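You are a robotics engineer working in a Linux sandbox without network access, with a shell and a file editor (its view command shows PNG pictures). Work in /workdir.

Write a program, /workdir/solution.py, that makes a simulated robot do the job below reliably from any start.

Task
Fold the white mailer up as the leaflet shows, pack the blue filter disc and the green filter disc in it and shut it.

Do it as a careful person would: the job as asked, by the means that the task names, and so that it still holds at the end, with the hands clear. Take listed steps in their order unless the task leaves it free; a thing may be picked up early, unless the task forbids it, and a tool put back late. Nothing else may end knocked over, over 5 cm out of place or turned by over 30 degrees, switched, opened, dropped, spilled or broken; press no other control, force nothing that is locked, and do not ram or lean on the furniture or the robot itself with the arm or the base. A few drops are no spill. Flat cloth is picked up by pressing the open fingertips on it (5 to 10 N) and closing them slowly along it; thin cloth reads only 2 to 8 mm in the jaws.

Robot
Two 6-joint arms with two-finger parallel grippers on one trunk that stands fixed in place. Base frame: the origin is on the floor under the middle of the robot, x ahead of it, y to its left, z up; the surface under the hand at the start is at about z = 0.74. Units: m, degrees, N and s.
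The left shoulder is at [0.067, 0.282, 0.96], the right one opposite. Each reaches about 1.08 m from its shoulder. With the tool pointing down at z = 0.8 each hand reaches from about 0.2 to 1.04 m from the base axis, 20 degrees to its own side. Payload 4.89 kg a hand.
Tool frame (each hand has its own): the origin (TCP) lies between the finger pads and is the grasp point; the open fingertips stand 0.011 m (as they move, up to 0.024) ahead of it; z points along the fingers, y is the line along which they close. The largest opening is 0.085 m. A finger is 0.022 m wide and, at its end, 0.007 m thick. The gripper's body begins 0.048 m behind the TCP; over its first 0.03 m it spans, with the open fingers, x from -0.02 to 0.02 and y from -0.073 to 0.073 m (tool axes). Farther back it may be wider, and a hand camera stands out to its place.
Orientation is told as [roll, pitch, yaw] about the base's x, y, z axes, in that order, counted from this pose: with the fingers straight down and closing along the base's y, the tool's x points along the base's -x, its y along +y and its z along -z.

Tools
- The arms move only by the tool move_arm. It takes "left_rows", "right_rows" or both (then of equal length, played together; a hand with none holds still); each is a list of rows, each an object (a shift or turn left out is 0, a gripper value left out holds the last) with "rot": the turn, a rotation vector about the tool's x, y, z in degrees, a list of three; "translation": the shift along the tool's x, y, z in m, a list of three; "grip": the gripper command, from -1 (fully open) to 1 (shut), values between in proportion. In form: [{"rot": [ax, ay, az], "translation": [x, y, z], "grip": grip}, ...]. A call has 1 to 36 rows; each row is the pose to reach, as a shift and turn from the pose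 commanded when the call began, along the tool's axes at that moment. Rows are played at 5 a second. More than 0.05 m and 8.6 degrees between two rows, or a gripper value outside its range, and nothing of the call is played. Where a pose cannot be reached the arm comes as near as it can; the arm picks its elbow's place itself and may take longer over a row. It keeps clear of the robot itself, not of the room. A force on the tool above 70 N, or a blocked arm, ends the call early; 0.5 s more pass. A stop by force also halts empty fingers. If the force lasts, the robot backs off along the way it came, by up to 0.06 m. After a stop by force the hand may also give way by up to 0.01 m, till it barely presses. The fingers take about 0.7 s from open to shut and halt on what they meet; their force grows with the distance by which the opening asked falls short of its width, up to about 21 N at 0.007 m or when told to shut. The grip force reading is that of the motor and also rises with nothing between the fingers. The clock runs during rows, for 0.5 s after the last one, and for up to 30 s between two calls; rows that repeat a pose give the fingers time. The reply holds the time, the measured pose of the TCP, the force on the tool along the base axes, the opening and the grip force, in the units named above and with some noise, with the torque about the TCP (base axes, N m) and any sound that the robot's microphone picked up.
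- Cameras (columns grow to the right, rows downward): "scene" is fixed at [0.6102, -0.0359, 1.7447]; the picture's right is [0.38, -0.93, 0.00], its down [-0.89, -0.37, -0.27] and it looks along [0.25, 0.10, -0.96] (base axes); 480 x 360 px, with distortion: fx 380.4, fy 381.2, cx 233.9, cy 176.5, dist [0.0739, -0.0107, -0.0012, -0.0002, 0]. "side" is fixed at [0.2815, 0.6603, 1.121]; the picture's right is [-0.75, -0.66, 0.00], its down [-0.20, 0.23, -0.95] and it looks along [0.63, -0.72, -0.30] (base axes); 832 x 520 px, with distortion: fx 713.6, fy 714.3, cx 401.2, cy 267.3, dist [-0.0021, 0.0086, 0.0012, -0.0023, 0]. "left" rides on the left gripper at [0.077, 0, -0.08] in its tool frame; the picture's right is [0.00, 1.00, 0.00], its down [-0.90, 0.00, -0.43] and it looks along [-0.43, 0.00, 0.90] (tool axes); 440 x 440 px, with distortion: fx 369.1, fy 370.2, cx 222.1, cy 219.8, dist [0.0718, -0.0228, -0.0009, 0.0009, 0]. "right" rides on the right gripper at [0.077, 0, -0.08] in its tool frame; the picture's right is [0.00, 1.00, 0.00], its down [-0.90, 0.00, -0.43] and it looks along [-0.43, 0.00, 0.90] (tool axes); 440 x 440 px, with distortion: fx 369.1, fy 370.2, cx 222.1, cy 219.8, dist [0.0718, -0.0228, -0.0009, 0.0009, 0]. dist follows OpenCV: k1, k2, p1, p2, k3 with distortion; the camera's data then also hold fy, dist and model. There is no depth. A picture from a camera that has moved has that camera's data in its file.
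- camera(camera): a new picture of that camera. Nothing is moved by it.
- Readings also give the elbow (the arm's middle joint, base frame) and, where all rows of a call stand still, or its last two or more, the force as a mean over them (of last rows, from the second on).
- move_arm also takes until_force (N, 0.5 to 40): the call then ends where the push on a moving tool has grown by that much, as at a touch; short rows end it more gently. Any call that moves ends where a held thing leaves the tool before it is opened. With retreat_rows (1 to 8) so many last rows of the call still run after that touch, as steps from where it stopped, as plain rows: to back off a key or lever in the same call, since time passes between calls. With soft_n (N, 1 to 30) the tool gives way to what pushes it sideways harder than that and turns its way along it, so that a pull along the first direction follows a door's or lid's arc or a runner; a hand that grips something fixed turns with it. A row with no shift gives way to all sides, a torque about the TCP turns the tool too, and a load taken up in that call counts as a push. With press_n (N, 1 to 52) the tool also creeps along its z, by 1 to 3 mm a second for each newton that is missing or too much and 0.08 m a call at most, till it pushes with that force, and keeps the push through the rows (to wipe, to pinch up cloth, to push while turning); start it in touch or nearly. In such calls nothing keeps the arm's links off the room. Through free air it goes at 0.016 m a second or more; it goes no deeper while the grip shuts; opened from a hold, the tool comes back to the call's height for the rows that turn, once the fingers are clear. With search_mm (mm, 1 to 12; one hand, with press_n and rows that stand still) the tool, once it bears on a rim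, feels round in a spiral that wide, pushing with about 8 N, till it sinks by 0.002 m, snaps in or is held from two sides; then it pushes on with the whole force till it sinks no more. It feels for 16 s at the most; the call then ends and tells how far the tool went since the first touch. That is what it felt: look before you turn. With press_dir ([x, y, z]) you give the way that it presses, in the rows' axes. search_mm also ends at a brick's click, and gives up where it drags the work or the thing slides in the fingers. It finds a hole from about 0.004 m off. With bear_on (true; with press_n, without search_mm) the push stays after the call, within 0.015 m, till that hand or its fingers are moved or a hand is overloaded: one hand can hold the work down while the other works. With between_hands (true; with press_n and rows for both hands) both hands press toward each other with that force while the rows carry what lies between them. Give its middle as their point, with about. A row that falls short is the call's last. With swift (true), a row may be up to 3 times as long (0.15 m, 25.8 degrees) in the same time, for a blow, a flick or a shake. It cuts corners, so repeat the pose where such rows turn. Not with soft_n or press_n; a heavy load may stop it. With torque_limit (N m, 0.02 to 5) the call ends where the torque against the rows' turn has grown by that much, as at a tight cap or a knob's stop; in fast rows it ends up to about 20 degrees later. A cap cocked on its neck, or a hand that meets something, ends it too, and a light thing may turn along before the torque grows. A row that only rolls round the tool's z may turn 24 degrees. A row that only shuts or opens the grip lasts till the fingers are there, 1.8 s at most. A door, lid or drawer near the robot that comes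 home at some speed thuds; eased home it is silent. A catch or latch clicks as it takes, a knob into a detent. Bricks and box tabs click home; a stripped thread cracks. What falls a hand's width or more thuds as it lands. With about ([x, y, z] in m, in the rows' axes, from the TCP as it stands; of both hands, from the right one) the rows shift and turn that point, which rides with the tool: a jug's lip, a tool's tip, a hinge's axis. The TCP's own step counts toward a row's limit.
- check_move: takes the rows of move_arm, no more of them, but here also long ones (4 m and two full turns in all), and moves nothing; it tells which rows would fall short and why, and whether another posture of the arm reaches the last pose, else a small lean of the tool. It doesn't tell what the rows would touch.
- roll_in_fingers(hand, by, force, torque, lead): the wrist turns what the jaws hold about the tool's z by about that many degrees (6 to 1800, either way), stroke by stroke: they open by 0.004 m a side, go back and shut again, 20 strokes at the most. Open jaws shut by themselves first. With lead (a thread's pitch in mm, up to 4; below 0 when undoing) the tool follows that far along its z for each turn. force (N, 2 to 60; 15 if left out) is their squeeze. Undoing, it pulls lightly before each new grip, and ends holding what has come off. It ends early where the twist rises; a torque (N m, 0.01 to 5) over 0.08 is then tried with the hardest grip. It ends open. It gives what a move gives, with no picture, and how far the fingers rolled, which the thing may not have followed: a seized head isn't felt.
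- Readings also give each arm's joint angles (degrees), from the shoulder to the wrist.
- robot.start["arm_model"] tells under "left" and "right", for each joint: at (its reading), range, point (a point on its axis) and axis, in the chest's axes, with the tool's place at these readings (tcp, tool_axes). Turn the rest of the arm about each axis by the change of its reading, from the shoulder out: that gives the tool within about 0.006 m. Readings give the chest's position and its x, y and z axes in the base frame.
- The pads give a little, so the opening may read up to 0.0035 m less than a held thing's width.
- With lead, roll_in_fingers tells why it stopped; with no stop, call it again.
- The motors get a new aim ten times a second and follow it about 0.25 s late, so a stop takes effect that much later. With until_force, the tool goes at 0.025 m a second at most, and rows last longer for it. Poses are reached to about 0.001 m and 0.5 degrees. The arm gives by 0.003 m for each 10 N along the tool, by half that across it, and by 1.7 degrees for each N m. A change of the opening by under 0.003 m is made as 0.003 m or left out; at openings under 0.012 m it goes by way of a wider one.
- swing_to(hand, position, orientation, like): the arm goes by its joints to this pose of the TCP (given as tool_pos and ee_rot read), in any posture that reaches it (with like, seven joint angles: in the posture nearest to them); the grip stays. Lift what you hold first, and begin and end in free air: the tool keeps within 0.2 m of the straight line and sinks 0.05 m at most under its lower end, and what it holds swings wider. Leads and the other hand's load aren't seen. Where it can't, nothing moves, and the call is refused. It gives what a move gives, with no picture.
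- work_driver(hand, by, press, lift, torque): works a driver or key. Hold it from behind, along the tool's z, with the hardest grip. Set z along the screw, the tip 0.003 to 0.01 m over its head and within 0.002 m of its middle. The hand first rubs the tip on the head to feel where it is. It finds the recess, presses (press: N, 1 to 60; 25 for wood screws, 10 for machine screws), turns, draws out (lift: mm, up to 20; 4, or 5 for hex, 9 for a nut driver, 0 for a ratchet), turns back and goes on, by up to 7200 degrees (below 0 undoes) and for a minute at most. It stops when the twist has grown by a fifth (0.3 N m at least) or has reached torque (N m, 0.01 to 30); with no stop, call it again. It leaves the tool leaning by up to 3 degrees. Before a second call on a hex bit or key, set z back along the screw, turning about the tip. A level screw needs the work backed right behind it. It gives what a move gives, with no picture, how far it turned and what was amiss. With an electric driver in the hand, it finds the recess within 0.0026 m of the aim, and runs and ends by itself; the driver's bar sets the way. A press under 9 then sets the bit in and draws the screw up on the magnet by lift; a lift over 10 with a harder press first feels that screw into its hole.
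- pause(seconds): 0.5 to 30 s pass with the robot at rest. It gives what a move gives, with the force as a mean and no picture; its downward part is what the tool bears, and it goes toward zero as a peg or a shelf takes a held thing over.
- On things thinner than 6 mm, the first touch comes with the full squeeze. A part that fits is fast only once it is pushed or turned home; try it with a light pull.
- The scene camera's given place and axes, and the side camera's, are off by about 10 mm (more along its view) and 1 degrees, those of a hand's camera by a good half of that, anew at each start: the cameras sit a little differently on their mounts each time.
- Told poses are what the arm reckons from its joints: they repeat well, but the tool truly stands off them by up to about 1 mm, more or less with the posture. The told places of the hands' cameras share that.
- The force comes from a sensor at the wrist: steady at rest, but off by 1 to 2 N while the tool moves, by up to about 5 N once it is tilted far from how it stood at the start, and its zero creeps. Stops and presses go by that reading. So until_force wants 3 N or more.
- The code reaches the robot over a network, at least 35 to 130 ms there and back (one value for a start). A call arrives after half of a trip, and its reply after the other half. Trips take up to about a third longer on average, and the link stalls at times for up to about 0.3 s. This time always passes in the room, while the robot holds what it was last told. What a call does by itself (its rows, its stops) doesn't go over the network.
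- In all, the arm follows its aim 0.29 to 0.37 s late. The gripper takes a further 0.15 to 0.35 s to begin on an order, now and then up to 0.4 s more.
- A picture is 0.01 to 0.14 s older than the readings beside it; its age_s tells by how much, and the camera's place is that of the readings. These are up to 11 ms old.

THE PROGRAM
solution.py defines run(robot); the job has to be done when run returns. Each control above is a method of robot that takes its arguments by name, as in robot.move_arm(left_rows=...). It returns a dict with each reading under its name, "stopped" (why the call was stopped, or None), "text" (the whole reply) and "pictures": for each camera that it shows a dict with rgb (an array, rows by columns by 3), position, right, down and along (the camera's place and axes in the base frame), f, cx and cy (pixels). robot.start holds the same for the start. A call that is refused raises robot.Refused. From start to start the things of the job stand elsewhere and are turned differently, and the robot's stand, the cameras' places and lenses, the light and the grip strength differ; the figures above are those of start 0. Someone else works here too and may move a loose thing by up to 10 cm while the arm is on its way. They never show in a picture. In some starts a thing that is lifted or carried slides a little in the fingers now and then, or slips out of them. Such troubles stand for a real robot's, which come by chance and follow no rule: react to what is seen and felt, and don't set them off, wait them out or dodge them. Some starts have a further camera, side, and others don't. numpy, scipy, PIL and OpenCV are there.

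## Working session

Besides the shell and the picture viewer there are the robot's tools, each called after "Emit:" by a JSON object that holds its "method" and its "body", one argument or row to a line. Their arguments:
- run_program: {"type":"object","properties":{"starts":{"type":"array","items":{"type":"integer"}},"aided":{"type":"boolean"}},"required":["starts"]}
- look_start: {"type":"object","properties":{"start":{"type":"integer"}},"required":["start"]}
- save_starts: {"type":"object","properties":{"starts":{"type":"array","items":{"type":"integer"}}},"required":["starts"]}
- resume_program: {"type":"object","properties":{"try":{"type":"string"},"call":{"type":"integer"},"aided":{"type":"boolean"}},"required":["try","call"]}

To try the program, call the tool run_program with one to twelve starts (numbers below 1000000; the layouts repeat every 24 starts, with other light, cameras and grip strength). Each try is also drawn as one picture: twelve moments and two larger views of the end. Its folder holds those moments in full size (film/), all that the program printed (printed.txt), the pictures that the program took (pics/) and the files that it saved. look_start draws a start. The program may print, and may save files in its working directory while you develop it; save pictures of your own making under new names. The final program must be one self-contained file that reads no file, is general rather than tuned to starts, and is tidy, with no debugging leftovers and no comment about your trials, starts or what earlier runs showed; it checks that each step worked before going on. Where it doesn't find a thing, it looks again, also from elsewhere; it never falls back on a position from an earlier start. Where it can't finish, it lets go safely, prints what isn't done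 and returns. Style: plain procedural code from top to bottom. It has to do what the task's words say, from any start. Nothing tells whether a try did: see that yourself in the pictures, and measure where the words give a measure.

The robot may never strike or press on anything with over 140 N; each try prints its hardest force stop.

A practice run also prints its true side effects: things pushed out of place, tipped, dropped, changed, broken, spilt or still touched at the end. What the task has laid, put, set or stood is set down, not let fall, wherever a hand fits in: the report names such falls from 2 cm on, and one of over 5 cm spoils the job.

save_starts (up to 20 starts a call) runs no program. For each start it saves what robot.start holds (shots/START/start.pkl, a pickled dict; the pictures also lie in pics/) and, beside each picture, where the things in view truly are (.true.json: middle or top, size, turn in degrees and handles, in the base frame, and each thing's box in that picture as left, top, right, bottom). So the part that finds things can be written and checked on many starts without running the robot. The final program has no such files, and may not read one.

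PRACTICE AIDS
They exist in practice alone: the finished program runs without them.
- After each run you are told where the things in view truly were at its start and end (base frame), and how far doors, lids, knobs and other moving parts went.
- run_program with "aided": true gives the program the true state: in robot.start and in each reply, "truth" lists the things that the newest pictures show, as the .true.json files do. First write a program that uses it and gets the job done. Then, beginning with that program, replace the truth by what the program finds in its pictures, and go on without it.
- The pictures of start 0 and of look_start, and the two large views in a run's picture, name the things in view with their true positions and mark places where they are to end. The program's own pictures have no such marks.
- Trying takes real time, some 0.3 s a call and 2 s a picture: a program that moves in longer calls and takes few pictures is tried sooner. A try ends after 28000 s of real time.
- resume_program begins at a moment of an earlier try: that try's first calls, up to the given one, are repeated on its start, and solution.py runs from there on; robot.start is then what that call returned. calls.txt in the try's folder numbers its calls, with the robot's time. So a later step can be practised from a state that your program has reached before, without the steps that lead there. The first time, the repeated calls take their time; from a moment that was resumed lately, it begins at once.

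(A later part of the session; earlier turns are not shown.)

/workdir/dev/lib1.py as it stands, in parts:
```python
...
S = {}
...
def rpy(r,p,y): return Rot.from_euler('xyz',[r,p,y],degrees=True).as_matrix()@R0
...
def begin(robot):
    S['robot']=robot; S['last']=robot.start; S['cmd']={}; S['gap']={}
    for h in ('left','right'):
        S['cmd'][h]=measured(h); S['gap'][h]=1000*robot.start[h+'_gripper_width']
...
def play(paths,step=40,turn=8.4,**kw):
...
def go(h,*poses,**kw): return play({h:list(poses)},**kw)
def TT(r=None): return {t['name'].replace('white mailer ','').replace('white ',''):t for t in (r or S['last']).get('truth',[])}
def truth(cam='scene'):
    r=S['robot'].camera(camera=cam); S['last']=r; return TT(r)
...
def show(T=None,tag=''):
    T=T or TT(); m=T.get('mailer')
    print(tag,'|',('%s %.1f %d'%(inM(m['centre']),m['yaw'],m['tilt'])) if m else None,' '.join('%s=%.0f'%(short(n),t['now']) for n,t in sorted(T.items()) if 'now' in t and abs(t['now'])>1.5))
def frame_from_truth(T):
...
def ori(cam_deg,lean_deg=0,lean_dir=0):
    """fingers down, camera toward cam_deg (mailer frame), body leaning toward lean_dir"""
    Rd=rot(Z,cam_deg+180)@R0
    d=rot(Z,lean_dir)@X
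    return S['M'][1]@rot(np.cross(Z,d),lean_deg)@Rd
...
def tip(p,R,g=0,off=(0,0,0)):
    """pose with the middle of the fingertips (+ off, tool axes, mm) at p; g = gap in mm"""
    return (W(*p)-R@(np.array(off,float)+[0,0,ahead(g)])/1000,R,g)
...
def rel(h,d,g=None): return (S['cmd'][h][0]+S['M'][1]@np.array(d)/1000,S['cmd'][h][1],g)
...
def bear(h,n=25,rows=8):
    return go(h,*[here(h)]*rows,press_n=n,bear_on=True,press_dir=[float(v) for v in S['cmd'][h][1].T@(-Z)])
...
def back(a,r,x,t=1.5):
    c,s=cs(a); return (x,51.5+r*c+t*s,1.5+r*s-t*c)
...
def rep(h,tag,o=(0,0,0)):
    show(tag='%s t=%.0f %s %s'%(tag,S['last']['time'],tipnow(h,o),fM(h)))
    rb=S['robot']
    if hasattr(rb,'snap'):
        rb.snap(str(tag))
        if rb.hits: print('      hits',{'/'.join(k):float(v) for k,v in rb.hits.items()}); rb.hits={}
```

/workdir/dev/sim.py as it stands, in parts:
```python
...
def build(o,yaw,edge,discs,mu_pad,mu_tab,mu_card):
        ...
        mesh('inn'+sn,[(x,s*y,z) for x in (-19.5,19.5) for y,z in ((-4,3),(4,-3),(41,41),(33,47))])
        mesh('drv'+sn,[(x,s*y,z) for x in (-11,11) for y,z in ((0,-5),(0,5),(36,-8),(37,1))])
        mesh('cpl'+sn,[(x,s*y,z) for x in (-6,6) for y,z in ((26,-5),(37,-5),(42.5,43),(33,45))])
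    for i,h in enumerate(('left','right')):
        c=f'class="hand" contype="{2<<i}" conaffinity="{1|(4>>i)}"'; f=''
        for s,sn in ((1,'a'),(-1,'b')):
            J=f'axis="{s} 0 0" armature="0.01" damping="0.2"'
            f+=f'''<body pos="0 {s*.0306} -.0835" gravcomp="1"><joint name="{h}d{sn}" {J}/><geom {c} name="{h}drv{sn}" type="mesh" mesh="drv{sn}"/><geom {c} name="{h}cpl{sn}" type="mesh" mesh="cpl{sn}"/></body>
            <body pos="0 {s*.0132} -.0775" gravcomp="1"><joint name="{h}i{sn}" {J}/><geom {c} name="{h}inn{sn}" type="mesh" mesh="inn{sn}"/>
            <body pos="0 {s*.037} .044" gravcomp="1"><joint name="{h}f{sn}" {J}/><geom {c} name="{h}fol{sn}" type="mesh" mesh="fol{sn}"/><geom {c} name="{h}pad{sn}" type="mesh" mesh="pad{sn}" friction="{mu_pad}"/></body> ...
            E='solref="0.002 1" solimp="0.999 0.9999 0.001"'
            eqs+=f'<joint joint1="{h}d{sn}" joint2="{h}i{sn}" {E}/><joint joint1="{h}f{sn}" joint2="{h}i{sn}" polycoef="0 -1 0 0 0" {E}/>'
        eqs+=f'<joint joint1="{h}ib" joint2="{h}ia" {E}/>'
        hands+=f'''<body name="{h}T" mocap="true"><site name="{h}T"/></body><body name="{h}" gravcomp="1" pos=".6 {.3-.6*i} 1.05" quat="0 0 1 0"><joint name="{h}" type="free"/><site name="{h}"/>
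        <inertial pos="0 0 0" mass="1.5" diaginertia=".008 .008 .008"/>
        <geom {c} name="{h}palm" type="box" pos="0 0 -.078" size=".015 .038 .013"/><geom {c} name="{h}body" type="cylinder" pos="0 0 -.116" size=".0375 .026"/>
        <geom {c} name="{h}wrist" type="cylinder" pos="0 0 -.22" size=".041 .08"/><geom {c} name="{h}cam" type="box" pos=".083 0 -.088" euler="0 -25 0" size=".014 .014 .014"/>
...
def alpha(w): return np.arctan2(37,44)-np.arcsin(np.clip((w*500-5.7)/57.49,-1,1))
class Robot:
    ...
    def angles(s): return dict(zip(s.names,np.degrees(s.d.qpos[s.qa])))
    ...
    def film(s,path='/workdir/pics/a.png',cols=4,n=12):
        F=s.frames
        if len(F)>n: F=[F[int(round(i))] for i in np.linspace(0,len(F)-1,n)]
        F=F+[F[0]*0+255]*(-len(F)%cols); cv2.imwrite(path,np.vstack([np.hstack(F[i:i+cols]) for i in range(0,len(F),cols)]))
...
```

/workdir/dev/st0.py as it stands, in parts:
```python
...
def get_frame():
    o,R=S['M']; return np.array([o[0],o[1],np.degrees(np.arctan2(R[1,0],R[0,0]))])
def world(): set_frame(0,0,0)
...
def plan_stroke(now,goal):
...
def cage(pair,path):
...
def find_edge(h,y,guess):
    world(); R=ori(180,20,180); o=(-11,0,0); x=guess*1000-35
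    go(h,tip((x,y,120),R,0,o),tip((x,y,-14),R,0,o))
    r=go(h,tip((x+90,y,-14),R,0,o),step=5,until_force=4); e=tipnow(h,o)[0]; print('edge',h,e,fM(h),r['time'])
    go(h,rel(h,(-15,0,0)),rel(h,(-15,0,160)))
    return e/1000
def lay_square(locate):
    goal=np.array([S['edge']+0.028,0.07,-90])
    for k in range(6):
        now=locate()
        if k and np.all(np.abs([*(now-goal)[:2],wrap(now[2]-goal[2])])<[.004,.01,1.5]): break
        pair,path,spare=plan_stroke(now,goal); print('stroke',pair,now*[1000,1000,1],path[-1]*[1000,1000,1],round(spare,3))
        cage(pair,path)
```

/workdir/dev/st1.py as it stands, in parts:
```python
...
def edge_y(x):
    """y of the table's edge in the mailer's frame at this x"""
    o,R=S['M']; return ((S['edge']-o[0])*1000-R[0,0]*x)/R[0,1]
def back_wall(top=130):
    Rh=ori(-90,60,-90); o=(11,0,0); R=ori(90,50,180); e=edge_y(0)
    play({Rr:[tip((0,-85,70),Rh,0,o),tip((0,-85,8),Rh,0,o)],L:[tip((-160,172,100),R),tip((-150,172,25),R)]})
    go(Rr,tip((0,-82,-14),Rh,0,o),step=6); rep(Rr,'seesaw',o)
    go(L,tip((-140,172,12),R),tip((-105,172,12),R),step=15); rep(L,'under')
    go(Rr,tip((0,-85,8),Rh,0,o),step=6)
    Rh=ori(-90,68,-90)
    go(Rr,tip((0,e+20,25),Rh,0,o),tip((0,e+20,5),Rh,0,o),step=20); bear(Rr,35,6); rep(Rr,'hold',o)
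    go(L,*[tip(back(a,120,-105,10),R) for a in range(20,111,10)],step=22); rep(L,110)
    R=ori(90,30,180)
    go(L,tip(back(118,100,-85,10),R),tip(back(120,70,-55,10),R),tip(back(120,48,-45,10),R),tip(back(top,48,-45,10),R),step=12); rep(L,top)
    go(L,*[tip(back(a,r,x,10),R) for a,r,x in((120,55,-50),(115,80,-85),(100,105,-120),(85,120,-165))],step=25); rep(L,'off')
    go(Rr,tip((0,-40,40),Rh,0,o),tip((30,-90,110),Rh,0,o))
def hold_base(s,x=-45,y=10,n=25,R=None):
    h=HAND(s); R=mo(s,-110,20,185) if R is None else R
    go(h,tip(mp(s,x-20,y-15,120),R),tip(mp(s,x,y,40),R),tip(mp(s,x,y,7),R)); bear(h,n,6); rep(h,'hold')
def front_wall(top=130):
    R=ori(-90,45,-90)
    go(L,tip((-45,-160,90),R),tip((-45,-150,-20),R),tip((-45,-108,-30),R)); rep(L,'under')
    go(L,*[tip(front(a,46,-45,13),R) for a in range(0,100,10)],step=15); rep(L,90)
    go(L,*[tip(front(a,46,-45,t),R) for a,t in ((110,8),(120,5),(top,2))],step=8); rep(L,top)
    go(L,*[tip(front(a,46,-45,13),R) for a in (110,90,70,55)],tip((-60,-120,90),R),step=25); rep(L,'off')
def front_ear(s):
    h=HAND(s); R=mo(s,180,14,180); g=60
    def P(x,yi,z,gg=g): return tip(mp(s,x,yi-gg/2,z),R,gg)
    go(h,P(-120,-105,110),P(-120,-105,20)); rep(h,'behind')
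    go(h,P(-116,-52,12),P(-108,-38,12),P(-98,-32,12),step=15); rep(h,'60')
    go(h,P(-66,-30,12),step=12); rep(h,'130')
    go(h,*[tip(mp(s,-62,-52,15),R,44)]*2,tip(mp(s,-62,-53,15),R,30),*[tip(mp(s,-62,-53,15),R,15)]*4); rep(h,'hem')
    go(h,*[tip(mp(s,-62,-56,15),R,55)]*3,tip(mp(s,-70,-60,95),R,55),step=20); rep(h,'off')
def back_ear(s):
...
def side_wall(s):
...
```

```bash
cd /workdir; cat dev/t4.py; echo ------; cat dev/t3.py; echo -----; cat dev/e7.py; echo ----; cat dev/v.sh; cat dev/rect.py; cat shots/4/*.true.json | head -c 1500; ls shots/4 shots/4/pics
```

```text
import sys,mujoco; from sim import Robot
exec(open('lib1.py').read())
for i in '123': exec(open(f'st{i}.py').read())
def con(rb,body):
    b=rb.d.body(body); M=b.xmat.reshape(3,3); f=np.zeros(6); out=''
    for i in range(rb.d.ncon):
        c=rb.d.contact[i]; n=[rb.m.geom(g).name for g in (c.geom1,c.geom2)]
        if any(k.startswith('leftpad') for k in n) and not all('pad' in k for k in n):
            mujoco.mj_contactForce(rb.m,rb.d,i,f); out+=' %s p%s n%s f%s;'%(n[0][:6],M.T@(c.pos-b.xpos)*1000,M.T@c.frame[:3],f[:3])
    hb=rb.d.body('left'); tp=hb.xpos+hb.xmat.reshape(3,3)@[-.011,0,.0242]; a=rb.angles(); print('  %.2f'%rb.d.time,M.T@(tp-b.xpos)*1000,round(a['left outer wall'],1),round(a['left wall top'],1),out)
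rb=Robot(mu_pad=.6,o=(.67,.08)); rb.view=(-15,25); rb.preset(back_wall=70,front_wall=68,left_front_ear=88,left_back_ear=88,right_front_ear=88,right_back_ear=88); begin(rb); frame_from_truth(TT())
hold_base(1,-45,0,40); rb.every=.2; rb.snap=lambda *a: con(rb,'left_inner_wall') if 9.9<rb.d.time<13 else None
side_lift(-1)
------
import sys,mujoco; from sim import Robot
exec(open('lib1.py').read()); exec(open('st1.py').read())
rb=Robot(mu_pad=.6,o=(.648,.08)); rb.view=(-70,15); begin(rb); frame_from_truth(TT()); S['edge']=.62
back_wall(); rb.frames=rb.frames[:4]
rb=Robot(mu_pad=.6,o=(.648,.08)); rb.frames=S['robot'].frames; rb.view=(-15,25); rb.preset(back_wall=70,front_wall=68,left_front_ear=88,left_back_ear=88,right_front_ear=88,right_back_ear=88); begin(rb); frame_from_truth(TT())
hold_base(1,-40,0,25); side_wall(-1)
rb.film(n=16)
-----
def world(): S['M']=(np.array([0,0,0.74]),np.eye(3))
def find_edge(h,y):
    world(); R=ori(180,45,180); o=(-11,0,0)
    go(h,tip((520,y,120),R,0,o),tip((520,y,-14),R,0,o))
    r=go(h,tip((720,y,-14),R,0,o),step=6,until_force=4); e=tipnow(h,o)[0]; print('edge',h,e,r['stopped'],fM(h),r['time'])
    go(h,rel(h,(-25,0,0)),rel(h,(-25,0,200)))
    return e/1000
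def run(robot):
    begin(robot); T=TT(robot.start); show0=T['mailer']; print(show0)
    S['edge']=find_edge(L,400)
    frame_from_truth(T); o,R=S['M']; yaw=np.degrees(np.arctan2(R[1,0],R[0,0]))
    for name,pt,cam in (('base',(0,0),-90),('outer',(-115,0),0)):
        if np.cos(np.radians(yaw+cam))>0: cam+=180
        R=ori(cam)
        go(L,tip(pt+(60,),R,85),tip(pt+(7,),R,85))
        go(L,tip(pt+(-5,),R,85),step=2,until_force=4); go(L,rel(L,(0,0,-3)),step=2); print(name,fM(L),tipnow(L),S['last']['left_wrist_torque'])
        p,R=S['cmd'][L]; p=measured(L)[0]*[1,1,0]+[0,0,p[2]]
        show(tag='before')
        go(L,(p,rot(Z,-30)@R,None),turn=6); show(tag='turn -30'); print(fM(L),S['last']['left_wrist_torque'])
        go(L,(p+[0,.03,0],rot(Z,-30)@R,None),step=10); show(tag='shift 30'); print(fM(L))
        go(L,rel(L,(0,0,10)),rel(L,(0,0,60)),step=15)
        T=TT(); frame_from_truth(T); o,R=S['M']; yaw=np.degrees(np.arctan2(R[1,0],R[0,0]))
----
#!/bin/bash
# v.sh pattern cols scale [n]  -> montage of the latest run
d=$(ls -d /workdir/runs/* | tail -1)
python3 /workdir/dev/mont.py /workdir/pics/a.png $2 $3 $(ls $d/pics/*$1*.png | grep -v /000_ | tail -n ${4:-12})
import pickle,numpy as np,cv2
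def project(pic,P):
    d=P-pic['position']; z=d@pic['along']; x=d@pic['right']/z; y=d@pic['down']/z
    k1,k2,p1,p2,k3=pic['dist']; r2=x*x+y*y; f=1+k1*r2+k2*r2**2+k3*r2**3
    return np.stack([pic['f']*(x*f+2*p1*x*y+p2*(r2+2*x*x))+pic['cx'],pic['fy']*(y*f+p1*(r2+2*y*y)+2*p2*x*y)+pic['cy']],-1)
if __name__=='__main__':
    out,(o,R)=pickle.load(open('runs/011_start4/views.pkl','rb'))
    sc=2
    xs=np.arange(-240,240,1/sc); ys=np.arange(300,-140,-1/sc)
    G=np.stack(np.meshgrid(xs,ys),-1); P=o+np.concatenate([G,np.full(G.shape[:2]+(1,),3.0)],-1)/1000@R.T
    ims=[]
    for p in out:
        print(R.T@(p['position']-o),R.T@p['along'])
        uv=project(p,P).astype(np.float32); im=cv2.remap(p['rgb'],uv[...,0],uv[...,1],cv2.INTER_CUBIC)
        ims.append(im)
    M=np.vstack([np.hstack(ims[:4]),np.hstack(ims[4:]+[ims[0]*0])])
    cv2.imwrite('pics/a.png',cv2.resize(M,None,fx=.4,fy=.4,interpolation=cv2.INTER_AREA)[...,::-1])
shots/4:
pics
start.pkl

shots/4/pics:
000_left.json
000_left.png
000_left.true.json
000_right.json
000_right.png
000_right.true.json
000_scene.json
000_scene.png
000_scene.true.json
000_side.json
000_side.png
000_side.true.jsoncat: 'shots/4/*.true.json': No such file or directory
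```

View /workdir/start0/pics/000_scene.png

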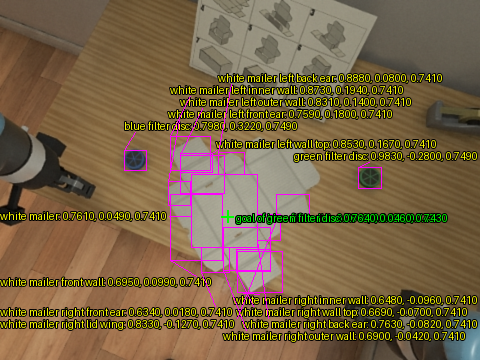

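```bash
cd /workdir/dev; cat > t6.py <<'EOF'
import sys,mujoco; from sim import Robot
exec(open('lib1.py').read()); exec(open('st1.py').read()); exec(open('st0.py').read())
rb=Robot(mu_pad=.55,o=(.76,.05),yaw=float(sys.argv[1]),discs=((.95,.45),(.95,-.45))); rb.view=(0,70); begin(rb); S['edge']=.62
def locate():
    frame_from_truth(truth()); f=get_frame(); print('at',f*[1000,1000,1]); return f
lay_square(locate)
rb.film(n=8)
EOF
time python3 t6.py -127; python3 t6.py 60
```

```text
at [ 760.   50. -127.]
stroke [(-1, 'front'), (1, 'back')] [ 760.   50. -127.] [648.  70. -90.] 0.01
caged t=10 [-139.2  -65.7    2.3] [-0.2  0.   0.1] | [ 0.8 10.1  1.6] -93.2 0 
    [-0.2  0.   0.1] [0.2 0.3 0.2]
at [658.2  69.2 -93.1]
stroke [(-1, 'front'), (1, 'back')] [658.2  69.2 -93.1] [648.  70. -90.] 0.01
caged t=15 [-139.2  -65.7    2.3] [-0.1  0.1  0.1] | [0.2 9.  1.5] -92.7 0 
    [-0.1  0.1  0.1] [0.1 0.2 0. ]
at [657.   69.8 -92.7]
stroke [(-1, 'front'), (1, 'back')] [657.   69.8 -92.7] [648.  70. -90.] 0.01
caged t=20 [-139.2  -65.7    2.2] [-0.1  0.   0. ] | [0.2 8.8 1.5] -92.6 0 
    [-0.1  0.   0. ] [ 0.   0.1 -0. ]
at [656.8  69.8 -92.6]
stroke [(-1, 'front'), (1, 'back')] [656.8  69.8 -92.6] [648.  70. -90.] 0.01
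caged t=25 [-139.2  -65.7    2.2] [-0.1  0.   0. ] | [0.2 8.7 1.5] -92.6 0 
    [-0.1  0.   0. ] [ 0.   0.2 -0. ]
at [656.7  69.8 -92.6]
stroke [(-1, 'front'), (1, 'back')] [656.7  69.8 -92.6] [648.  70. -90.] 0.01
caged t=30 [-139.2  -65.7    2.2] [-0.  0.  0.] | [0.2 8.7 1.5] -92.6 0 
    [-0.  0.  0.] [0.  0.1 0. ]
at [656.7  69.8 -92.6]
stroke [(-1, 'front'), (1, 'back')] [656.7  69.8 -92.6] [648.  70. -90.] 0.01
caged t=36 [-139.2  -65.7    2.2] [-0.  0.  0.] | [0.3 8.6 1.5] -92.5 0 
    [-0.  0.  0.] [0.  0.2 0. ]
at [760.  50.  60.]
stroke [(1, 'flap'), (-1, 'front')] [760.  50.  60.] [734.   21.3 -23.3] 0.003
caged t=12 [ 83.5 214.5   2.3] [0.  0.1 0.1] | [-7.8  6.2  1.8] -19.2 0 
    [0.  0.1 0.1] [ 0.1 -0.3  0.5]
at [729.3  30.1 -19.2]
stroke [(-1, 'back'), (1, 'front')] [729.3  30.1 -19.2] [648.  70. -90.] 0.01
caged t=24 [-139.2   65.8    2.3] [-0.2  0.2  0.1] | [-0.8 10.   1.6] -86.9 0 
    [-0.2  0.2  0.1] [0.2 0.  0.1]
at [658.1  70.8 -86.9]
stroke [(-1, 'back'), (1, 'front')] [658.1  70.8 -86.9] [648.  70. -90.] 0.01
caged t=29 [-139.2   65.7    2.2] [-0.1  0.2  0. ] | [-0.2  9.   1.6] -87.3 0 
    [-0.1  0.2  0. ] [0.1 0.1 0.1]
at [657.   70.2 -87.3]
stroke [(-1, 'back'), (1, 'front')] [657.   70.2 -87.3] [648.  70. -90.] 0.01
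caged t=35 [-139.2   65.7    2.2] [-0.   0.1 -0. ] | [-0.2  8.8  1.6] -87.4 0 
    [-0.   0.1 -0. ] [0.1 0.  0. ]
at [656.8  70.2 -87.4]
stroke [(-1, 'back'), (1, 'front')] [656.8  70.2 -87.4] [648.  70. -90.] 0.01
caged t=40 [-139.2   65.7    2.2] [-0.   0.1 -0. ] | [-0.2  8.7  1.5] -87.4 0 
    [-0.   0.1 -0. ] [0.1 0.  0. ]
at [656.7  70.2 -87.4]
stroke [(-1, 'back'), (1, 'front')] [656.7  70.2 -87.4] [648.  70. -90.] 0.01
caged t=45 [-139.2   65.7    2.2] [-0.   0.1 -0. ] | [-0.2  8.7  1.5] -87.4 0 
    [-0.   0.1 -0. ] [0. 0. 0.]
real	0m6.991s
user	0m7.097s
sys	0m0.071s
```

```bash
cd /workdir/dev; cat > t6.py <<'EOF'
import sys,mujoco; from sim import Robot
exec(open('lib1.py').read()); exec(open('st1.py').read()); exec(open('st0.py').read())
rb=Robot(mu_pad=.55,o=(.76,.05),yaw=float(sys.argv[1]),discs=((.95,.45),(.95,-.45))); rb.view=(0,70); begin(rb); S['edge']=.62
def locate():
    frame_from_truth(truth()); f=get_frame(); print('at',f*[1000,1000,1]); return f
now=locate(); goal=np.array([.648,.07,-90])
pair,path,spare=plan_stroke(now,goal)
def snap(tag):
    b=rb.d.body('base'); M=b.xmat.reshape(3,3)
    for h in (L,Rr):
        hb=rb.d.body(h); tp=hb.xpos+hb.xmat.reshape(3,3)@[-.011,0,.0242]; print(h,M.T@(tp-b.xpos)*1000)
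    for i in range(rb.d.ncon):
        c=rb.d.contact[i]; n=[rb.m.geom(g).name for g in (c.geom1,c.geom2)]
        if any('pad' in k for k in n) and not all('pad' in k for k in n): print(n,M.T@(c.pos-b.xpos)*1000)
    print(rb.angles())
rb.snap=snap
cage(pair,path)
EOF
time python3 t6.py -127
```

```text
at [ 760.   50. -127.]
caged t=10 [-139.2  -65.7    2.3] [-0.2  0.   0.1] | [ 0.8 10.1  1.6] -93.2 0 
left [-128.4  -75.3   -0.7]
right [127.9  55.   -0.8]
['left_front_ear', 'leftpada'] [-126.   -77.2    0.8]
['left_front_ear', 'leftpadb'] [-126.   -77.2    0.8]
['right_back_ear', 'rightpadb'] [125.9  57.9   1.4]
['right_outer_wall', 'rightpada'] [130.3  52.5   1.5]
{'front wall': np.float64(-0.31322511157527033), 'back wall': np.float64(-0.0943793576083256), 'lid': np.float64(0.020984324594474163), 'tuck flap': np.float64(-0.063467614032034), 'left front ear': np.float64(-0.6693063859182186), 'left back ear': np.float64(-0.06048522011183481), 'left outer wall': np.float64(0.06778180619268065), 'left wall top': np.float64(-0.07451887910695364), 'left inner wall': np.float64(-0.055853932441062334), 'left lid wing': np.float64(-0.058345899934318886), 'right front ear': np.float64(-0.05990953507456688), 'right back ear': np.float64(-0.12369270030589502), 'right outer wall': np.float64(-0.011100812253855445), 'right wall top': np.float64(0.008414026216818235), 'right inner wall': np.float64(-0.01821327724627523), 'right lid wing': np.float64(-0.05834827099345026)}
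    [-0.2  0.   0.1] [0.2 0.3 0.2]
real	0m2.102s
user	0m2.242s
sys	0m0.040s
```

```bash
cd /workdir/dev; python3 - <<'EOF'
s=open('sim.py').read()
s=s.replace('''<joint name="{h}i{sn}" {J}/>''','''<joint name="{h}i{sn}" {J} range="-10 {np.degrees(alpha(0))}" solreflimit="0.002 1" solimplimit="0.999 0.9999 0.001"/>''')
open('sim.py','w').write(s)
EOF
python3 t6.py -127 | head -8
cat > t7.py <<'EOF'
import sys,mujoco; from sim import Robot
exec(open('lib1.py').read()); exec(open('st1.py').read()); exec(open('st0.py').read())
rb=Robot(mu_pad=.55,o=(.648,.07),discs=((.95,.45),(.95,-.45))); rb.view=(-70,15); begin(rb); S['edge']=.62; frame_from_truth(TT())
back_wall()
rb.film(n=8)
EOF
python3 - <<'EOF'
s=open('st1.py').read()
a=s.index('def back_wall'); b=s.index('def hold_base')
new='''def back_wall(top=130):
    Rh=ori(-90,60,-90); o=(11,0,0); R=ori(90,45,180); e=edge_y(0)
    play({Rr:[tip((0,-85,70),Rh,0,o),tip((0,-85,8),Rh,0,o)],L:[tip((-105,236,100),R),tip((-100,236,25),R)]})
    go(Rr,tip((0,-82,-14),Rh,0,o),step=6); rep(Rr,'seesaw',o)
    go(L,tip((-90,236,12),R),tip((-48,236,12),R),step=15); rep(L,'under')
    go(Rr,tip((0,-85,8),Rh,0,o),step=6)
    Rh=ori(-90,68,-90)
    go(Rr,tip((0,e+20,25),Rh,0,o),tip((0,e+20,5),Rh,0,o),step=20); bear(Rr,35,6); rep(Rr,'hold',o)
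    go(L,*[tip(back(a,185,-48,10),R) for a in range(15,111,10)],step=35); rep(L,110)
    R=ori(90,30,180)
    go(L,tip(back(115,140,-48,10),R),tip(back(118,100,-48,10),R),tip(back(120,70,-48,10),R),tip(back(120,48,-45,10),R),tip(back(top,48,-45,10),R),step=12); rep(L,top)
    go(L,*[tip(back(a,r,x,10),R) for a,r,x in((120,55,-50),(115,80,-85),(100,105,-120),(85,120,-165))],step=25); rep(L,'off')
    go(Rr,tip((0,-40,40),Rh,0,o),tip((30,-90,110),Rh,0,o))
'''
open('st1.py','w').write(s[:a]+new+s[b:])
EOF
python3 t7.py
```

```text
at [ 760.   50. -127.]
caged t=10 [-139.2  -65.7    2.3] [-0.1  0.1  0.1] | [-0.3  2.6  1.6] -90.8 0 
left [-130.3  -62.5   -0.7]
right [131.   57.4  -1. ]
['left_front_ear', 'leftpadb'] [-126.   -66.4    0.3]
['right_back_ear', 'rightpadb'] [126.   61.8   1.3]
['right_outer_wall', 'rightpada'] [135.6  52.5   1.4]
{'front wall': np.float64(-0.3350380111048666), 'back wall': np.float64(-0.1503140900879036), 'lid': np.float64(0.06051127125323465), 'tuck flap': np.float64(-0.05919977623724902), 'left front ear': np.float64(-1.3573559758952674), 'left back ear': np.float64(-0.05696812355936287), 'left outer wall': np.float64(0.12256121086517865), 'left wall top': np.float64(-0.1001333386912336), 'left inner wall': np.float64(-0.07729414822402572), 'left lid wing': np.float64(-0.01977587395939903), 'right front ear': np.float64(-0.059894434150787414), 'right back ear': np.float64(-0.19221139545625296), 'right outer wall': np.float64(-0.09831033829809481), 'right wall top': np.float64(0.03574252062697571), 'right inner wall': np.float64(-0.007114456201309504), 'right lid wing': np.float64(-0.058332870592564166)}
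seesaw t=7 [  0.  -82.1 -13.8] [-0.  -0.   0.6] | [ 0.  -1.6  9.3] -90.0 16 BW=-2 FW=-2
under t=8 [-48.1 236.   12. ] [-0.2  0.1  0. ] | [ 1.6 -1.7  9.2] -91.1 16 BW=-2 FW=-2
      hits {'tuck_flap/leftcpla': 0.1}
hold t=12 [ 0.1 -8.1  2.9] [ 0.3  5.1 34.9] | [ 1.8 -0.6  1.5] -91.4 0 BW=7 L=6
110 t=14 [-48.1  13.4 183. ] [0.  0.7 0.6] | [ 1.8 -0.8  1.5] -91.4 0 BW=99 L=11 TF=2
130 t=18 [-45.8  29.7  46.9] [-1.1  6.6  6.2] | [ 1.7 -1.3  1.5] -91.2 0 BW=129 LBE=-8 RBE=-8
off t=20 [-165.    71.9  120.2] [-0.  0.  0.] | [ 1.7 -1.5  1.5] -91.2 0 BW=67
```

View /workdir/pics/a.png

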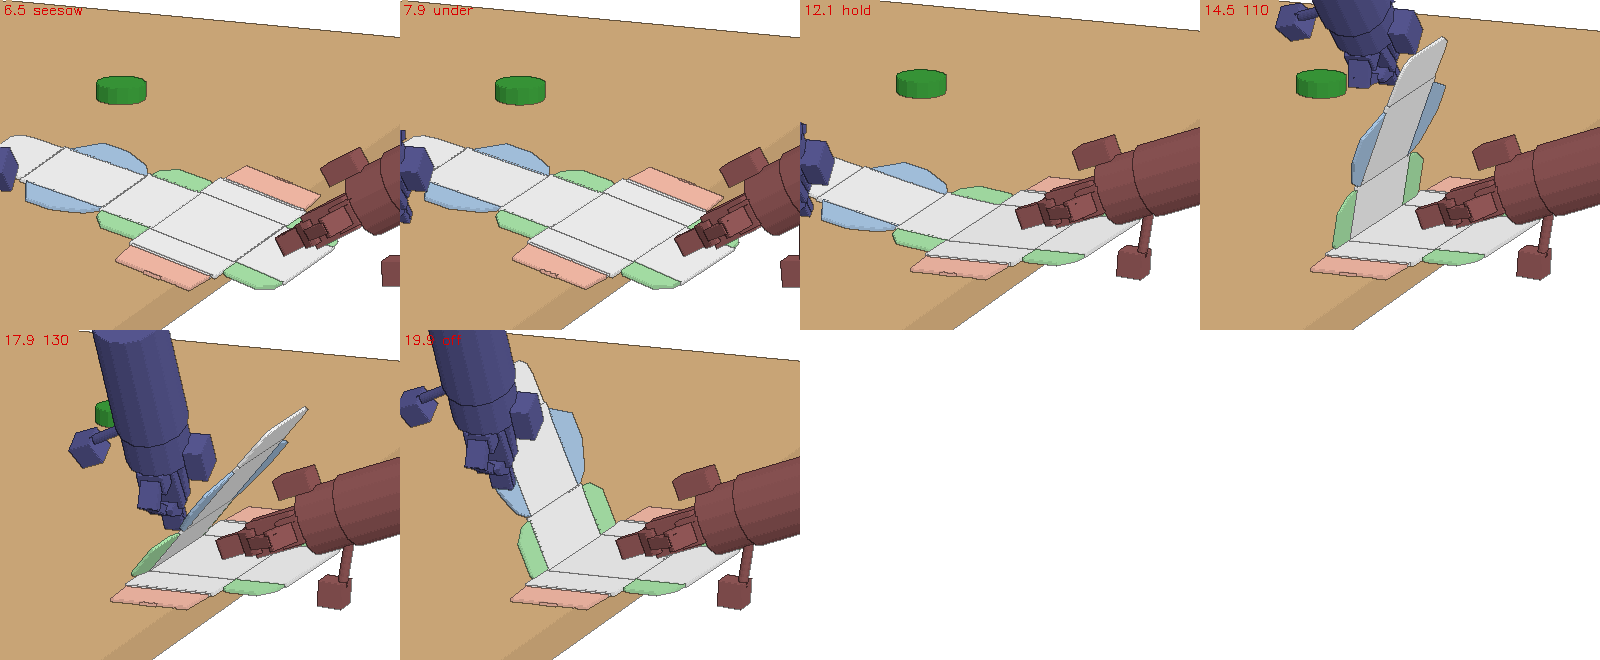

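```bash
cd /workdir/dev; cat > e8.py <<'EOF'
def locate():
    frame_from_truth(truth()); f=get_frame(); print('at',f*[1000,1000,1]); return f
def away(h):
    s=1 if h==L else -1; M=S['M']; p,R=S['cmd'][h]; world()
    go(h,(np.array([p[0],p[1],max(p[2],0.88)]),R,None),(np.array([S['edge']+.02,0.05+s*0.28,0.95]),rpy(0,0,0),0)); S['M']=M
def chain():
    back_wall(); locate()
    away(L)
    hold_base(1,-45,25,30,ori(-20,20,-20)); front_wall(); go(Rr,rel(Rr,(0,0,20))); locate()
    hold_base(1,-45,0,30)
    front_ear(-1); back_ear(-1)
    go(Rr,rel(Rr,(0,0,100))); locate()
    hold_base(-1,-45,0,30)
    front_ear(1); back_ear(1); side_wall(1)
    go(L,rel(L,(0,0,100))); locate()
    hold_base(1,-40,0,30); side_wall(-1)
    go(Rr,rel(Rr,(0,0,100))); locate(); show(tag='end')
def run(robot):
    begin(robot); T=TT(robot.start)
    S['edge']=find_edge(L,330,0.6)
    lay_square(locate)
    chain()
EOF
cat > t7.py <<'EOF'
import sys,mujoco; from sim import Robot
for f in ('lib1','st1','st0','e8'): exec(open(f+'.py').read())
rb=Robot(mu_pad=.55,o=(.648,.07),discs=((.95,.45),(.95,-.45))); rb.view=(-20,35); begin(rb); S['edge']=.62; frame_from_truth(TT())
chain()
rb.frames=rb.frames[6:]
rb.film(n=20)
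EOF
time python3 t7.py
```

```text
seesaw t=7 [  0.  -82.1 -13.8] [-0.  -0.   0.6] | [ 0.  -1.6  9.3] -90.0 16 BW=-2 FW=-2
under t=8 [-48.1 236.   12. ] [-0.2  0.1  0. ] | [ 1.6 -1.7  9.2] -91.1 16 BW=-2 FW=-2
      hits {'tuck_flap/leftcpla': 0.1}
hold t=12 [ 0.1 -8.1  2.9] [ 0.3  5.1 34.9] | [ 1.8 -0.6  1.5] -91.4 0 BW=7 L=6
110 t=14 [-48.1  13.4 183. ] [0.  0.7 0.6] | [ 1.8 -0.8  1.5] -91.4 0 BW=99 L=11 TF=2
130 t=18 [-45.8  29.7  46.9] [-1.1  6.6  6.2] | [ 1.7 -1.3  1.5] -91.2 0 BW=129 LBE=-8 RBE=-8
off t=20 [-165.    71.9  120.2] [-0.  0.  0.] | [ 1.7 -1.5  1.5] -91.2 0 BW=67
at [646.5  68.3 -91.2]
hold t=31 [45.4 24.9  6.7] [-5.9  2.2 29.9] | [ 0.1 -0.   1.6] -91.2 0 BW=67
under t=34 [ -45. -108.  -30.] [ 0.  0. -0.] | [ 0.4 -0.1  1.5] -91.2 0 BW=67
90 t=37 [-44.9 -65.5  48. ] [ 0.2 -3.1  0.7] | [0.2 0.7 1.5] -91.7 0 BW=67 FW=84
130 t=39 [-44.8 -25.1  40.2] [ 0.9 -3.6  6.1] | [0.1 1.2 1.6] -92.1 0 BW=67 FW=126 LFE=-5 RFE=-5
off t=40 [ -60. -120.   90.] [-0. -0.  0.] | [0.1 1.2 1.6] -92.1 0 BW=67 FW=68
at [647.7  68.3 -92.2]
hold t=45 [45.8 -0.1  5.5] [-4.4  1.  29.5] | [0.2 0.1 1.6] -92.2 0 BW=67 FW=68
behind t=49 [-120. -135.   20.] [ 0.  0. -0.] | [0.5 0.2 1.6] -92.3 0 BW=67 FW=68
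60 t=50 [-98.4 -62.1  12.3] [-1.9 -0.6  0.6] | [0.5 0.4 1.6] -92.4 0 BW=67 FW=78 LFE=76
      hits {'left_front_ear/leftfola': 12.6}
130 t=51 [-66.3 -59.8  12.4] [-1.   1.1  1. ] | [0.6 0.3 1.6] -92.4 0 BW=67 FW=70 LFE=136
hem t=53 [-62.  -52.6  15.2] [0.  1.6 0.6] | [ 0.  -1.9  1.5] -90.9 0 BW=67 FW=85 LFE=160
      hits {'front_wall/leftinnb': 0.3}
off t=55 [-70. -60.  95.] [-0. -0.  0.] | [ 0.1 -1.8  1.5] -90.9 0 BW=67 FW=68 LFE=90
      hits {'front_wall/leftinnb': 0.2}
behind t=57 [-113.   95.   22.] [ 0.  0. -0.] | [ 0.1 -1.6  1.6] -91.0 0 BW=67 FW=68 LFE=90
50 t=59 [-108.5   30.2   16.2] [-1.7  1.3  0.5] | [-0.  -2.6  1.6] -90.3 0 BW=83 FW=68 LBE=53 LFE=90
      hits {'leftbox/left_lid_wing': 0.4}
110 t=61 [-62.2  17.7  12.5] [-0.8 -1.1  1. ] | [ 0.2 -2.3  1.6] -90.5 0 BW=70 FW=68 LBE=139 LFE=90
150 t=62 [-52.5  31.9  12. ] [-2.1 -3.6  4.8] | [ 0.2 -1.8  1.6] -90.9 0 BW=63 FW=68 LBE=161 LFE=90
off t=64 [-60.   5. 100.] [-0. -0.  0.] | [ 0.3 -1.6  1.6] -91.0 0 BW=67 FW=68 LBE=90 LFE=90
at [646.1  68.1 -91. ]
hold t=68 [-45.9  -0.2   5.5] [ 4.4  0.3 30. ] | [-0.6  1.2  1.6] -91.5 0 BW=66 FW=68 LBE=90 LFE=90
      hits {'left_back_ear/leftfola': 3.4}
behind t=71 [ 120. -135.   20.] [-0. -0. -0.] | [-0.8  1.5  1.6] -91.3 0 BW=67 FW=68 LBE=92 LFE=90
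      hits {'left_back_ear/leftfola': 2.1}
60 t=73 [ 98.4 -62.2  12.3] [ 1.8 -0.8  0.4] | [-0.9  1.7  1.6] -91.2 0 BW=67 FW=80 LBE=92 LFE=82 RFE=74
      hits {'left_back_ear/leftfola': 4.1, 'right_front_ear/rightfolb': 12.9, 'left_front_ear/leftfola': 4.6}
130 t=74 [ 66.3 -59.8  12.4] [1.1 1.  1. ] | [-1.   1.5  1.6] -91.3 0 BW=67 FW=70 LBE=92 LFE=90 RFE=137
      hits {'left_front_ear/leftinna': 0.4, 'left_back_ear/leftfola': 2.3}
hem t=76 [ 62.1 -52.5  15. ] [0.2 1.8 0.1] | [-0.4 -0.7  1.6] -92.8 0 BW=67 FW=84 LBE=90 LFE=82 RFE=160
      hits {'left_back_ear/leftfola': 1.8, 'front_wall/rightinna': 0.4, 'left_front_ear/leftfola': 0.5}
off t=78 [ 70. -60.  95.] [ 0. -0.  0.] | [-0.5 -0.5  1.6] -92.7 0 BW=67 FW=68 LBE=90 LFE=90 RFE=90
      hits {'left_back_ear/leftfola': 0.8}
behind t=80 [113.  95.  22.] [-0.  0. -0.] | [-0.5 -0.4  1.6] -92.6 0 BW=67 FW=68 LBE=91 LFE=90 RFE=90
      hits {'left_back_ear/leftfola': 1.7}
50 t=82 [108.4  30.1  16.1] [ 1.6  0.7 -0.2] | [-0.4 -1.1  1.6] -93.2 0 BW=68 FW=68 LBE=92 LFE=90 RBE=58 RFE=90
      hits {'left_back_ear/leftfola': 4.6, 'right_back_ear/rightfola': 5.3}
110 t=83 [62.2 17.7 12.4] [ 0.8 -0.9  0.9] | [-0.6 -0.4  1.6] -92.8 0 BW=68 FW=68 LBE=93 LFE=90 RBE=136 RFE=90
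      hits {'left_back_ear/leftfola': 2.9}
150 t=84 [52.2 32.2 11.3] [ 0.8 -2.5  3.1] | [-0.7  0.1  1.6] -92.4 0 BW=66 FW=68 LBE=90 LFE=90 RBE=160 RFE=90
off t=86 [ 60.   5. 100.] [ 0. -0.  0.] | [-0.8  0.2  1.6] -92.3 0 BW=67 FW=68 LBE=91 LFE=90 RBE=89 RFE=90
under t=89 [195. -33. -24.] [ 0.  -0.1 -0.1] | [-0.8  0.3  1.6] -92.3 0 BW=67 FW=68 LBE=91 LFE=90 RBE=89 RFE=90
      hits {'left_back_ear/leftfola': 1.3}
up t=90 [192.3 -25.8  22.2] [ 1.7 -2.3 -0.2] | [-1.2  2.1  1.6] -91.0 0 BW=67 FW=68 LBE=92 LFE=90 RBE=89 RFE=90 RIW=7 ROW=19 RWT=8
      hits {'left_back_ear/leftfola': 1.3, 'right_inner_wall/rightfola': 2.1}
90 t=92 [ 92.4 -25.1 109.6] [ 1.1 -0.2  0.4] | [-1.1  2.   1.6] -91.1 0 BW=67 FW=68 LBE=93 LFE=90 RBE=89 RFE=90 RIW=5 ROW=85 RWT=6
      hits {'right_inner_wall/rightfola': 2.6, 'left_back_ear/leftfola': 1.6}
45 t=94 [ 55.3 -12.4 104.6] [ 1.4 -0.7  1.9] | [-1.1  1.8  1.6] -91.2 0 BW=65 FW=66 LBE=90 LFE=90 RBE=106 RFE=107 RIW=12 ROW=97 RWT=21
      hits {'left_back_ear/leftfola': 1.1}
90 t=95 [60.4 -0.3 72.8] [-0.2 -0.9  2. ] | [-1.1  1.8  1.6] -91.3 0 BW=67 FW=68 LBE=90 LFE=90 RBE=89 RFE=90 RIW=12 ROW=89 RWT=77
120 t=96 [70.4 -0.3 55.9] [-0.4 -1.1  2.3] | [-1.1  1.8  1.6] -91.3 0 BW=67 FW=68 LBE=90 LFE=90 RBE=89 RFE=88 RIW=15 ROW=87 RWT=95
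      hits {'left_back_ear/leftfola': 1.2}
140 t=98 [70.8 -0.1 25.7] [-0.9 -0.3  1.7] | [-1.1  1.7  1.5] -91.3 0 BW=67 FW=68 LBE=90 LFE=90 RBE=89 RFE=89 RIW=42 ROW=88 RWT=97
      hits {'left_back_ear/leftfola': 1.1}
hem t=99 [79.6 -0.1 18.2] [-1.9 -0.6  1. ] | [-0.8  1.3  1.6] -91.6 0 BW=67 FW=68 LBE=90 LFE=90 RBE=89 RFE=89 RIW=90 ROW=89 RWT=90
      hits {'left_back_ear/leftfola': 1.0}
off t=102 [ 80. -10. 100.] [ 0. -0.  0.] | [-0.9  1.5  1.5] -91.5 0 BW=67 FW=68 LBE=91 LFE=90 RBE=90 RFE=90 RIW=90 ROW=90 RWT=90
      hits {'left_back_ear/leftfola': 1.0}
at [647.6  68.9 -91.5]
   SHORT right 0.0274 3.6
hold t=105 [45.1 -0.8 33.3] [-3.8 -0.7 70.6] | [ 0.4 -0.1  5.2] -91.4 3 BW=68 FW=69 LBE=90 LFE=90 RBE=90 RFE=89 RIW=86 ROW=89 RWT=95
      hits {'right_wall_top/rightfolb': 60.8}
under t=108 [-195.   -42.9  -24. ] [-0.  0. -0.] | [ 6.   1.3 29. ] -92.7 19 BW=69 FW=68 LBE=90 LFE=90 RBE=89 RFE=89 RIW=90 ROW=89 RWT=91
      hits {'right_wall_top/rightfolb': 66.6, 'right_inner_wall/rightcplb': 17.8}
up t=109 [-192.  -25.   22.] [0. 0. 0.] | [ 6.3  2.3 28.6] -93.6 19 BW=69 FW=68 LBE=90 LFE=90 RBE=89 RFE=89 RIW=90 ROW=89 RWT=91
      hits {'right_inner_wall/rightcplb': 17.8}
90 t=111 [-92.5 -25.1 109.5] [-1.4 -0.4 -0.1] | [ 6.8  3.1 28.7] -94.4 19 BW=69 FW=68 LBE=90 LFE=90 LIW=2 LOW=63 LWT=3 RBE=89 RFE=89 RIW=90 ROW=89 RWT=91
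      hits {'right_inner_wall/rightcplb': 17.2}
45 t=113 [-59.  -15.6 106.6] [-18.4 -13.4   2.7] | [ 8.  10.4 31.5] -99.5 20 BW=67 FW=67 LBE=118 LFE=118 LIW=-10 LOW=102 LWT=-42 RBE=89 RFE=89 RIW=90 ROW=89 RWT=90
      hits {'right_inner_wall/rightcplb': 15.2, 'left_inner_wall/leftfolb': 29.3}
90 t=114 [-63.5  -0.2  72.3] [-14.   -0.9   0.7] | [36.5 29.2 11.2] -109.5 7 BW=58 FW=58 LBE=124 LFE=135 LIW=-3 LOW=109 LWT=-29 RBE=90 RFE=90 RIW=90 ROW=89 RWT=89
      hits {'left_inner_wall/leftfolb': 52.3, 'right_inner_wall/rightcplb': 15.1}
120 t=115 [-70.5  -0.1  55. ] [-0.2 -0.3  0.1] | [98.7 28.9  1.6] -104.8 0 BW=58 FW=58 LBE=90 LFE=90 LOW=60 LWT=-22 RBE=90 RFE=90 RIW=90 ROW=89 RWT=90
      hits {'left_inner_wall/leftinnb': 5.5}
140 t=117 [-71.   -0.1  25.1] [-0.1 -0.4  0.2] | [98.4 27.9  1.6] -104.7 0 BW=68 FW=67 LBE=90 LFE=90 LOW=56 LWT=-22 RBE=90 RFE=90 RIW=90 ROW=90 RWT=90
hem t=118 [-80.   0.  18.] [-0.  0. -0.] | [98.4 27.8  1.6] -104.7 0 BW=67 FW=68 LBE=90 LFE=90 LOW=59 LWT=-22 RBE=90 RFE=90 RIW=90 ROW=90 RWT=90
off t=121 [-80. -10. 100.] [ 0. -0.  0.] | [98.4 27.7  1.6] -104.7 0 BW=67 FW=68 LBE=90 LFE=90 LOW=59 LWT=-22 RBE=90 RFE=90 RIW=90 ROW=90 RWT=90
at [ 672.8  -30.2 -104.7]
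end | [ 0.  -0.   1.6] -104.7 0 BW=67 FW=68 LBE=90 LFE=90 LOW=59 LWT=-22 RBE=90 RFE=90 RIW=90 ROW=90 RWT=90
real	0m17.089s
user	0m17.211s
sys	0m0.075s
```

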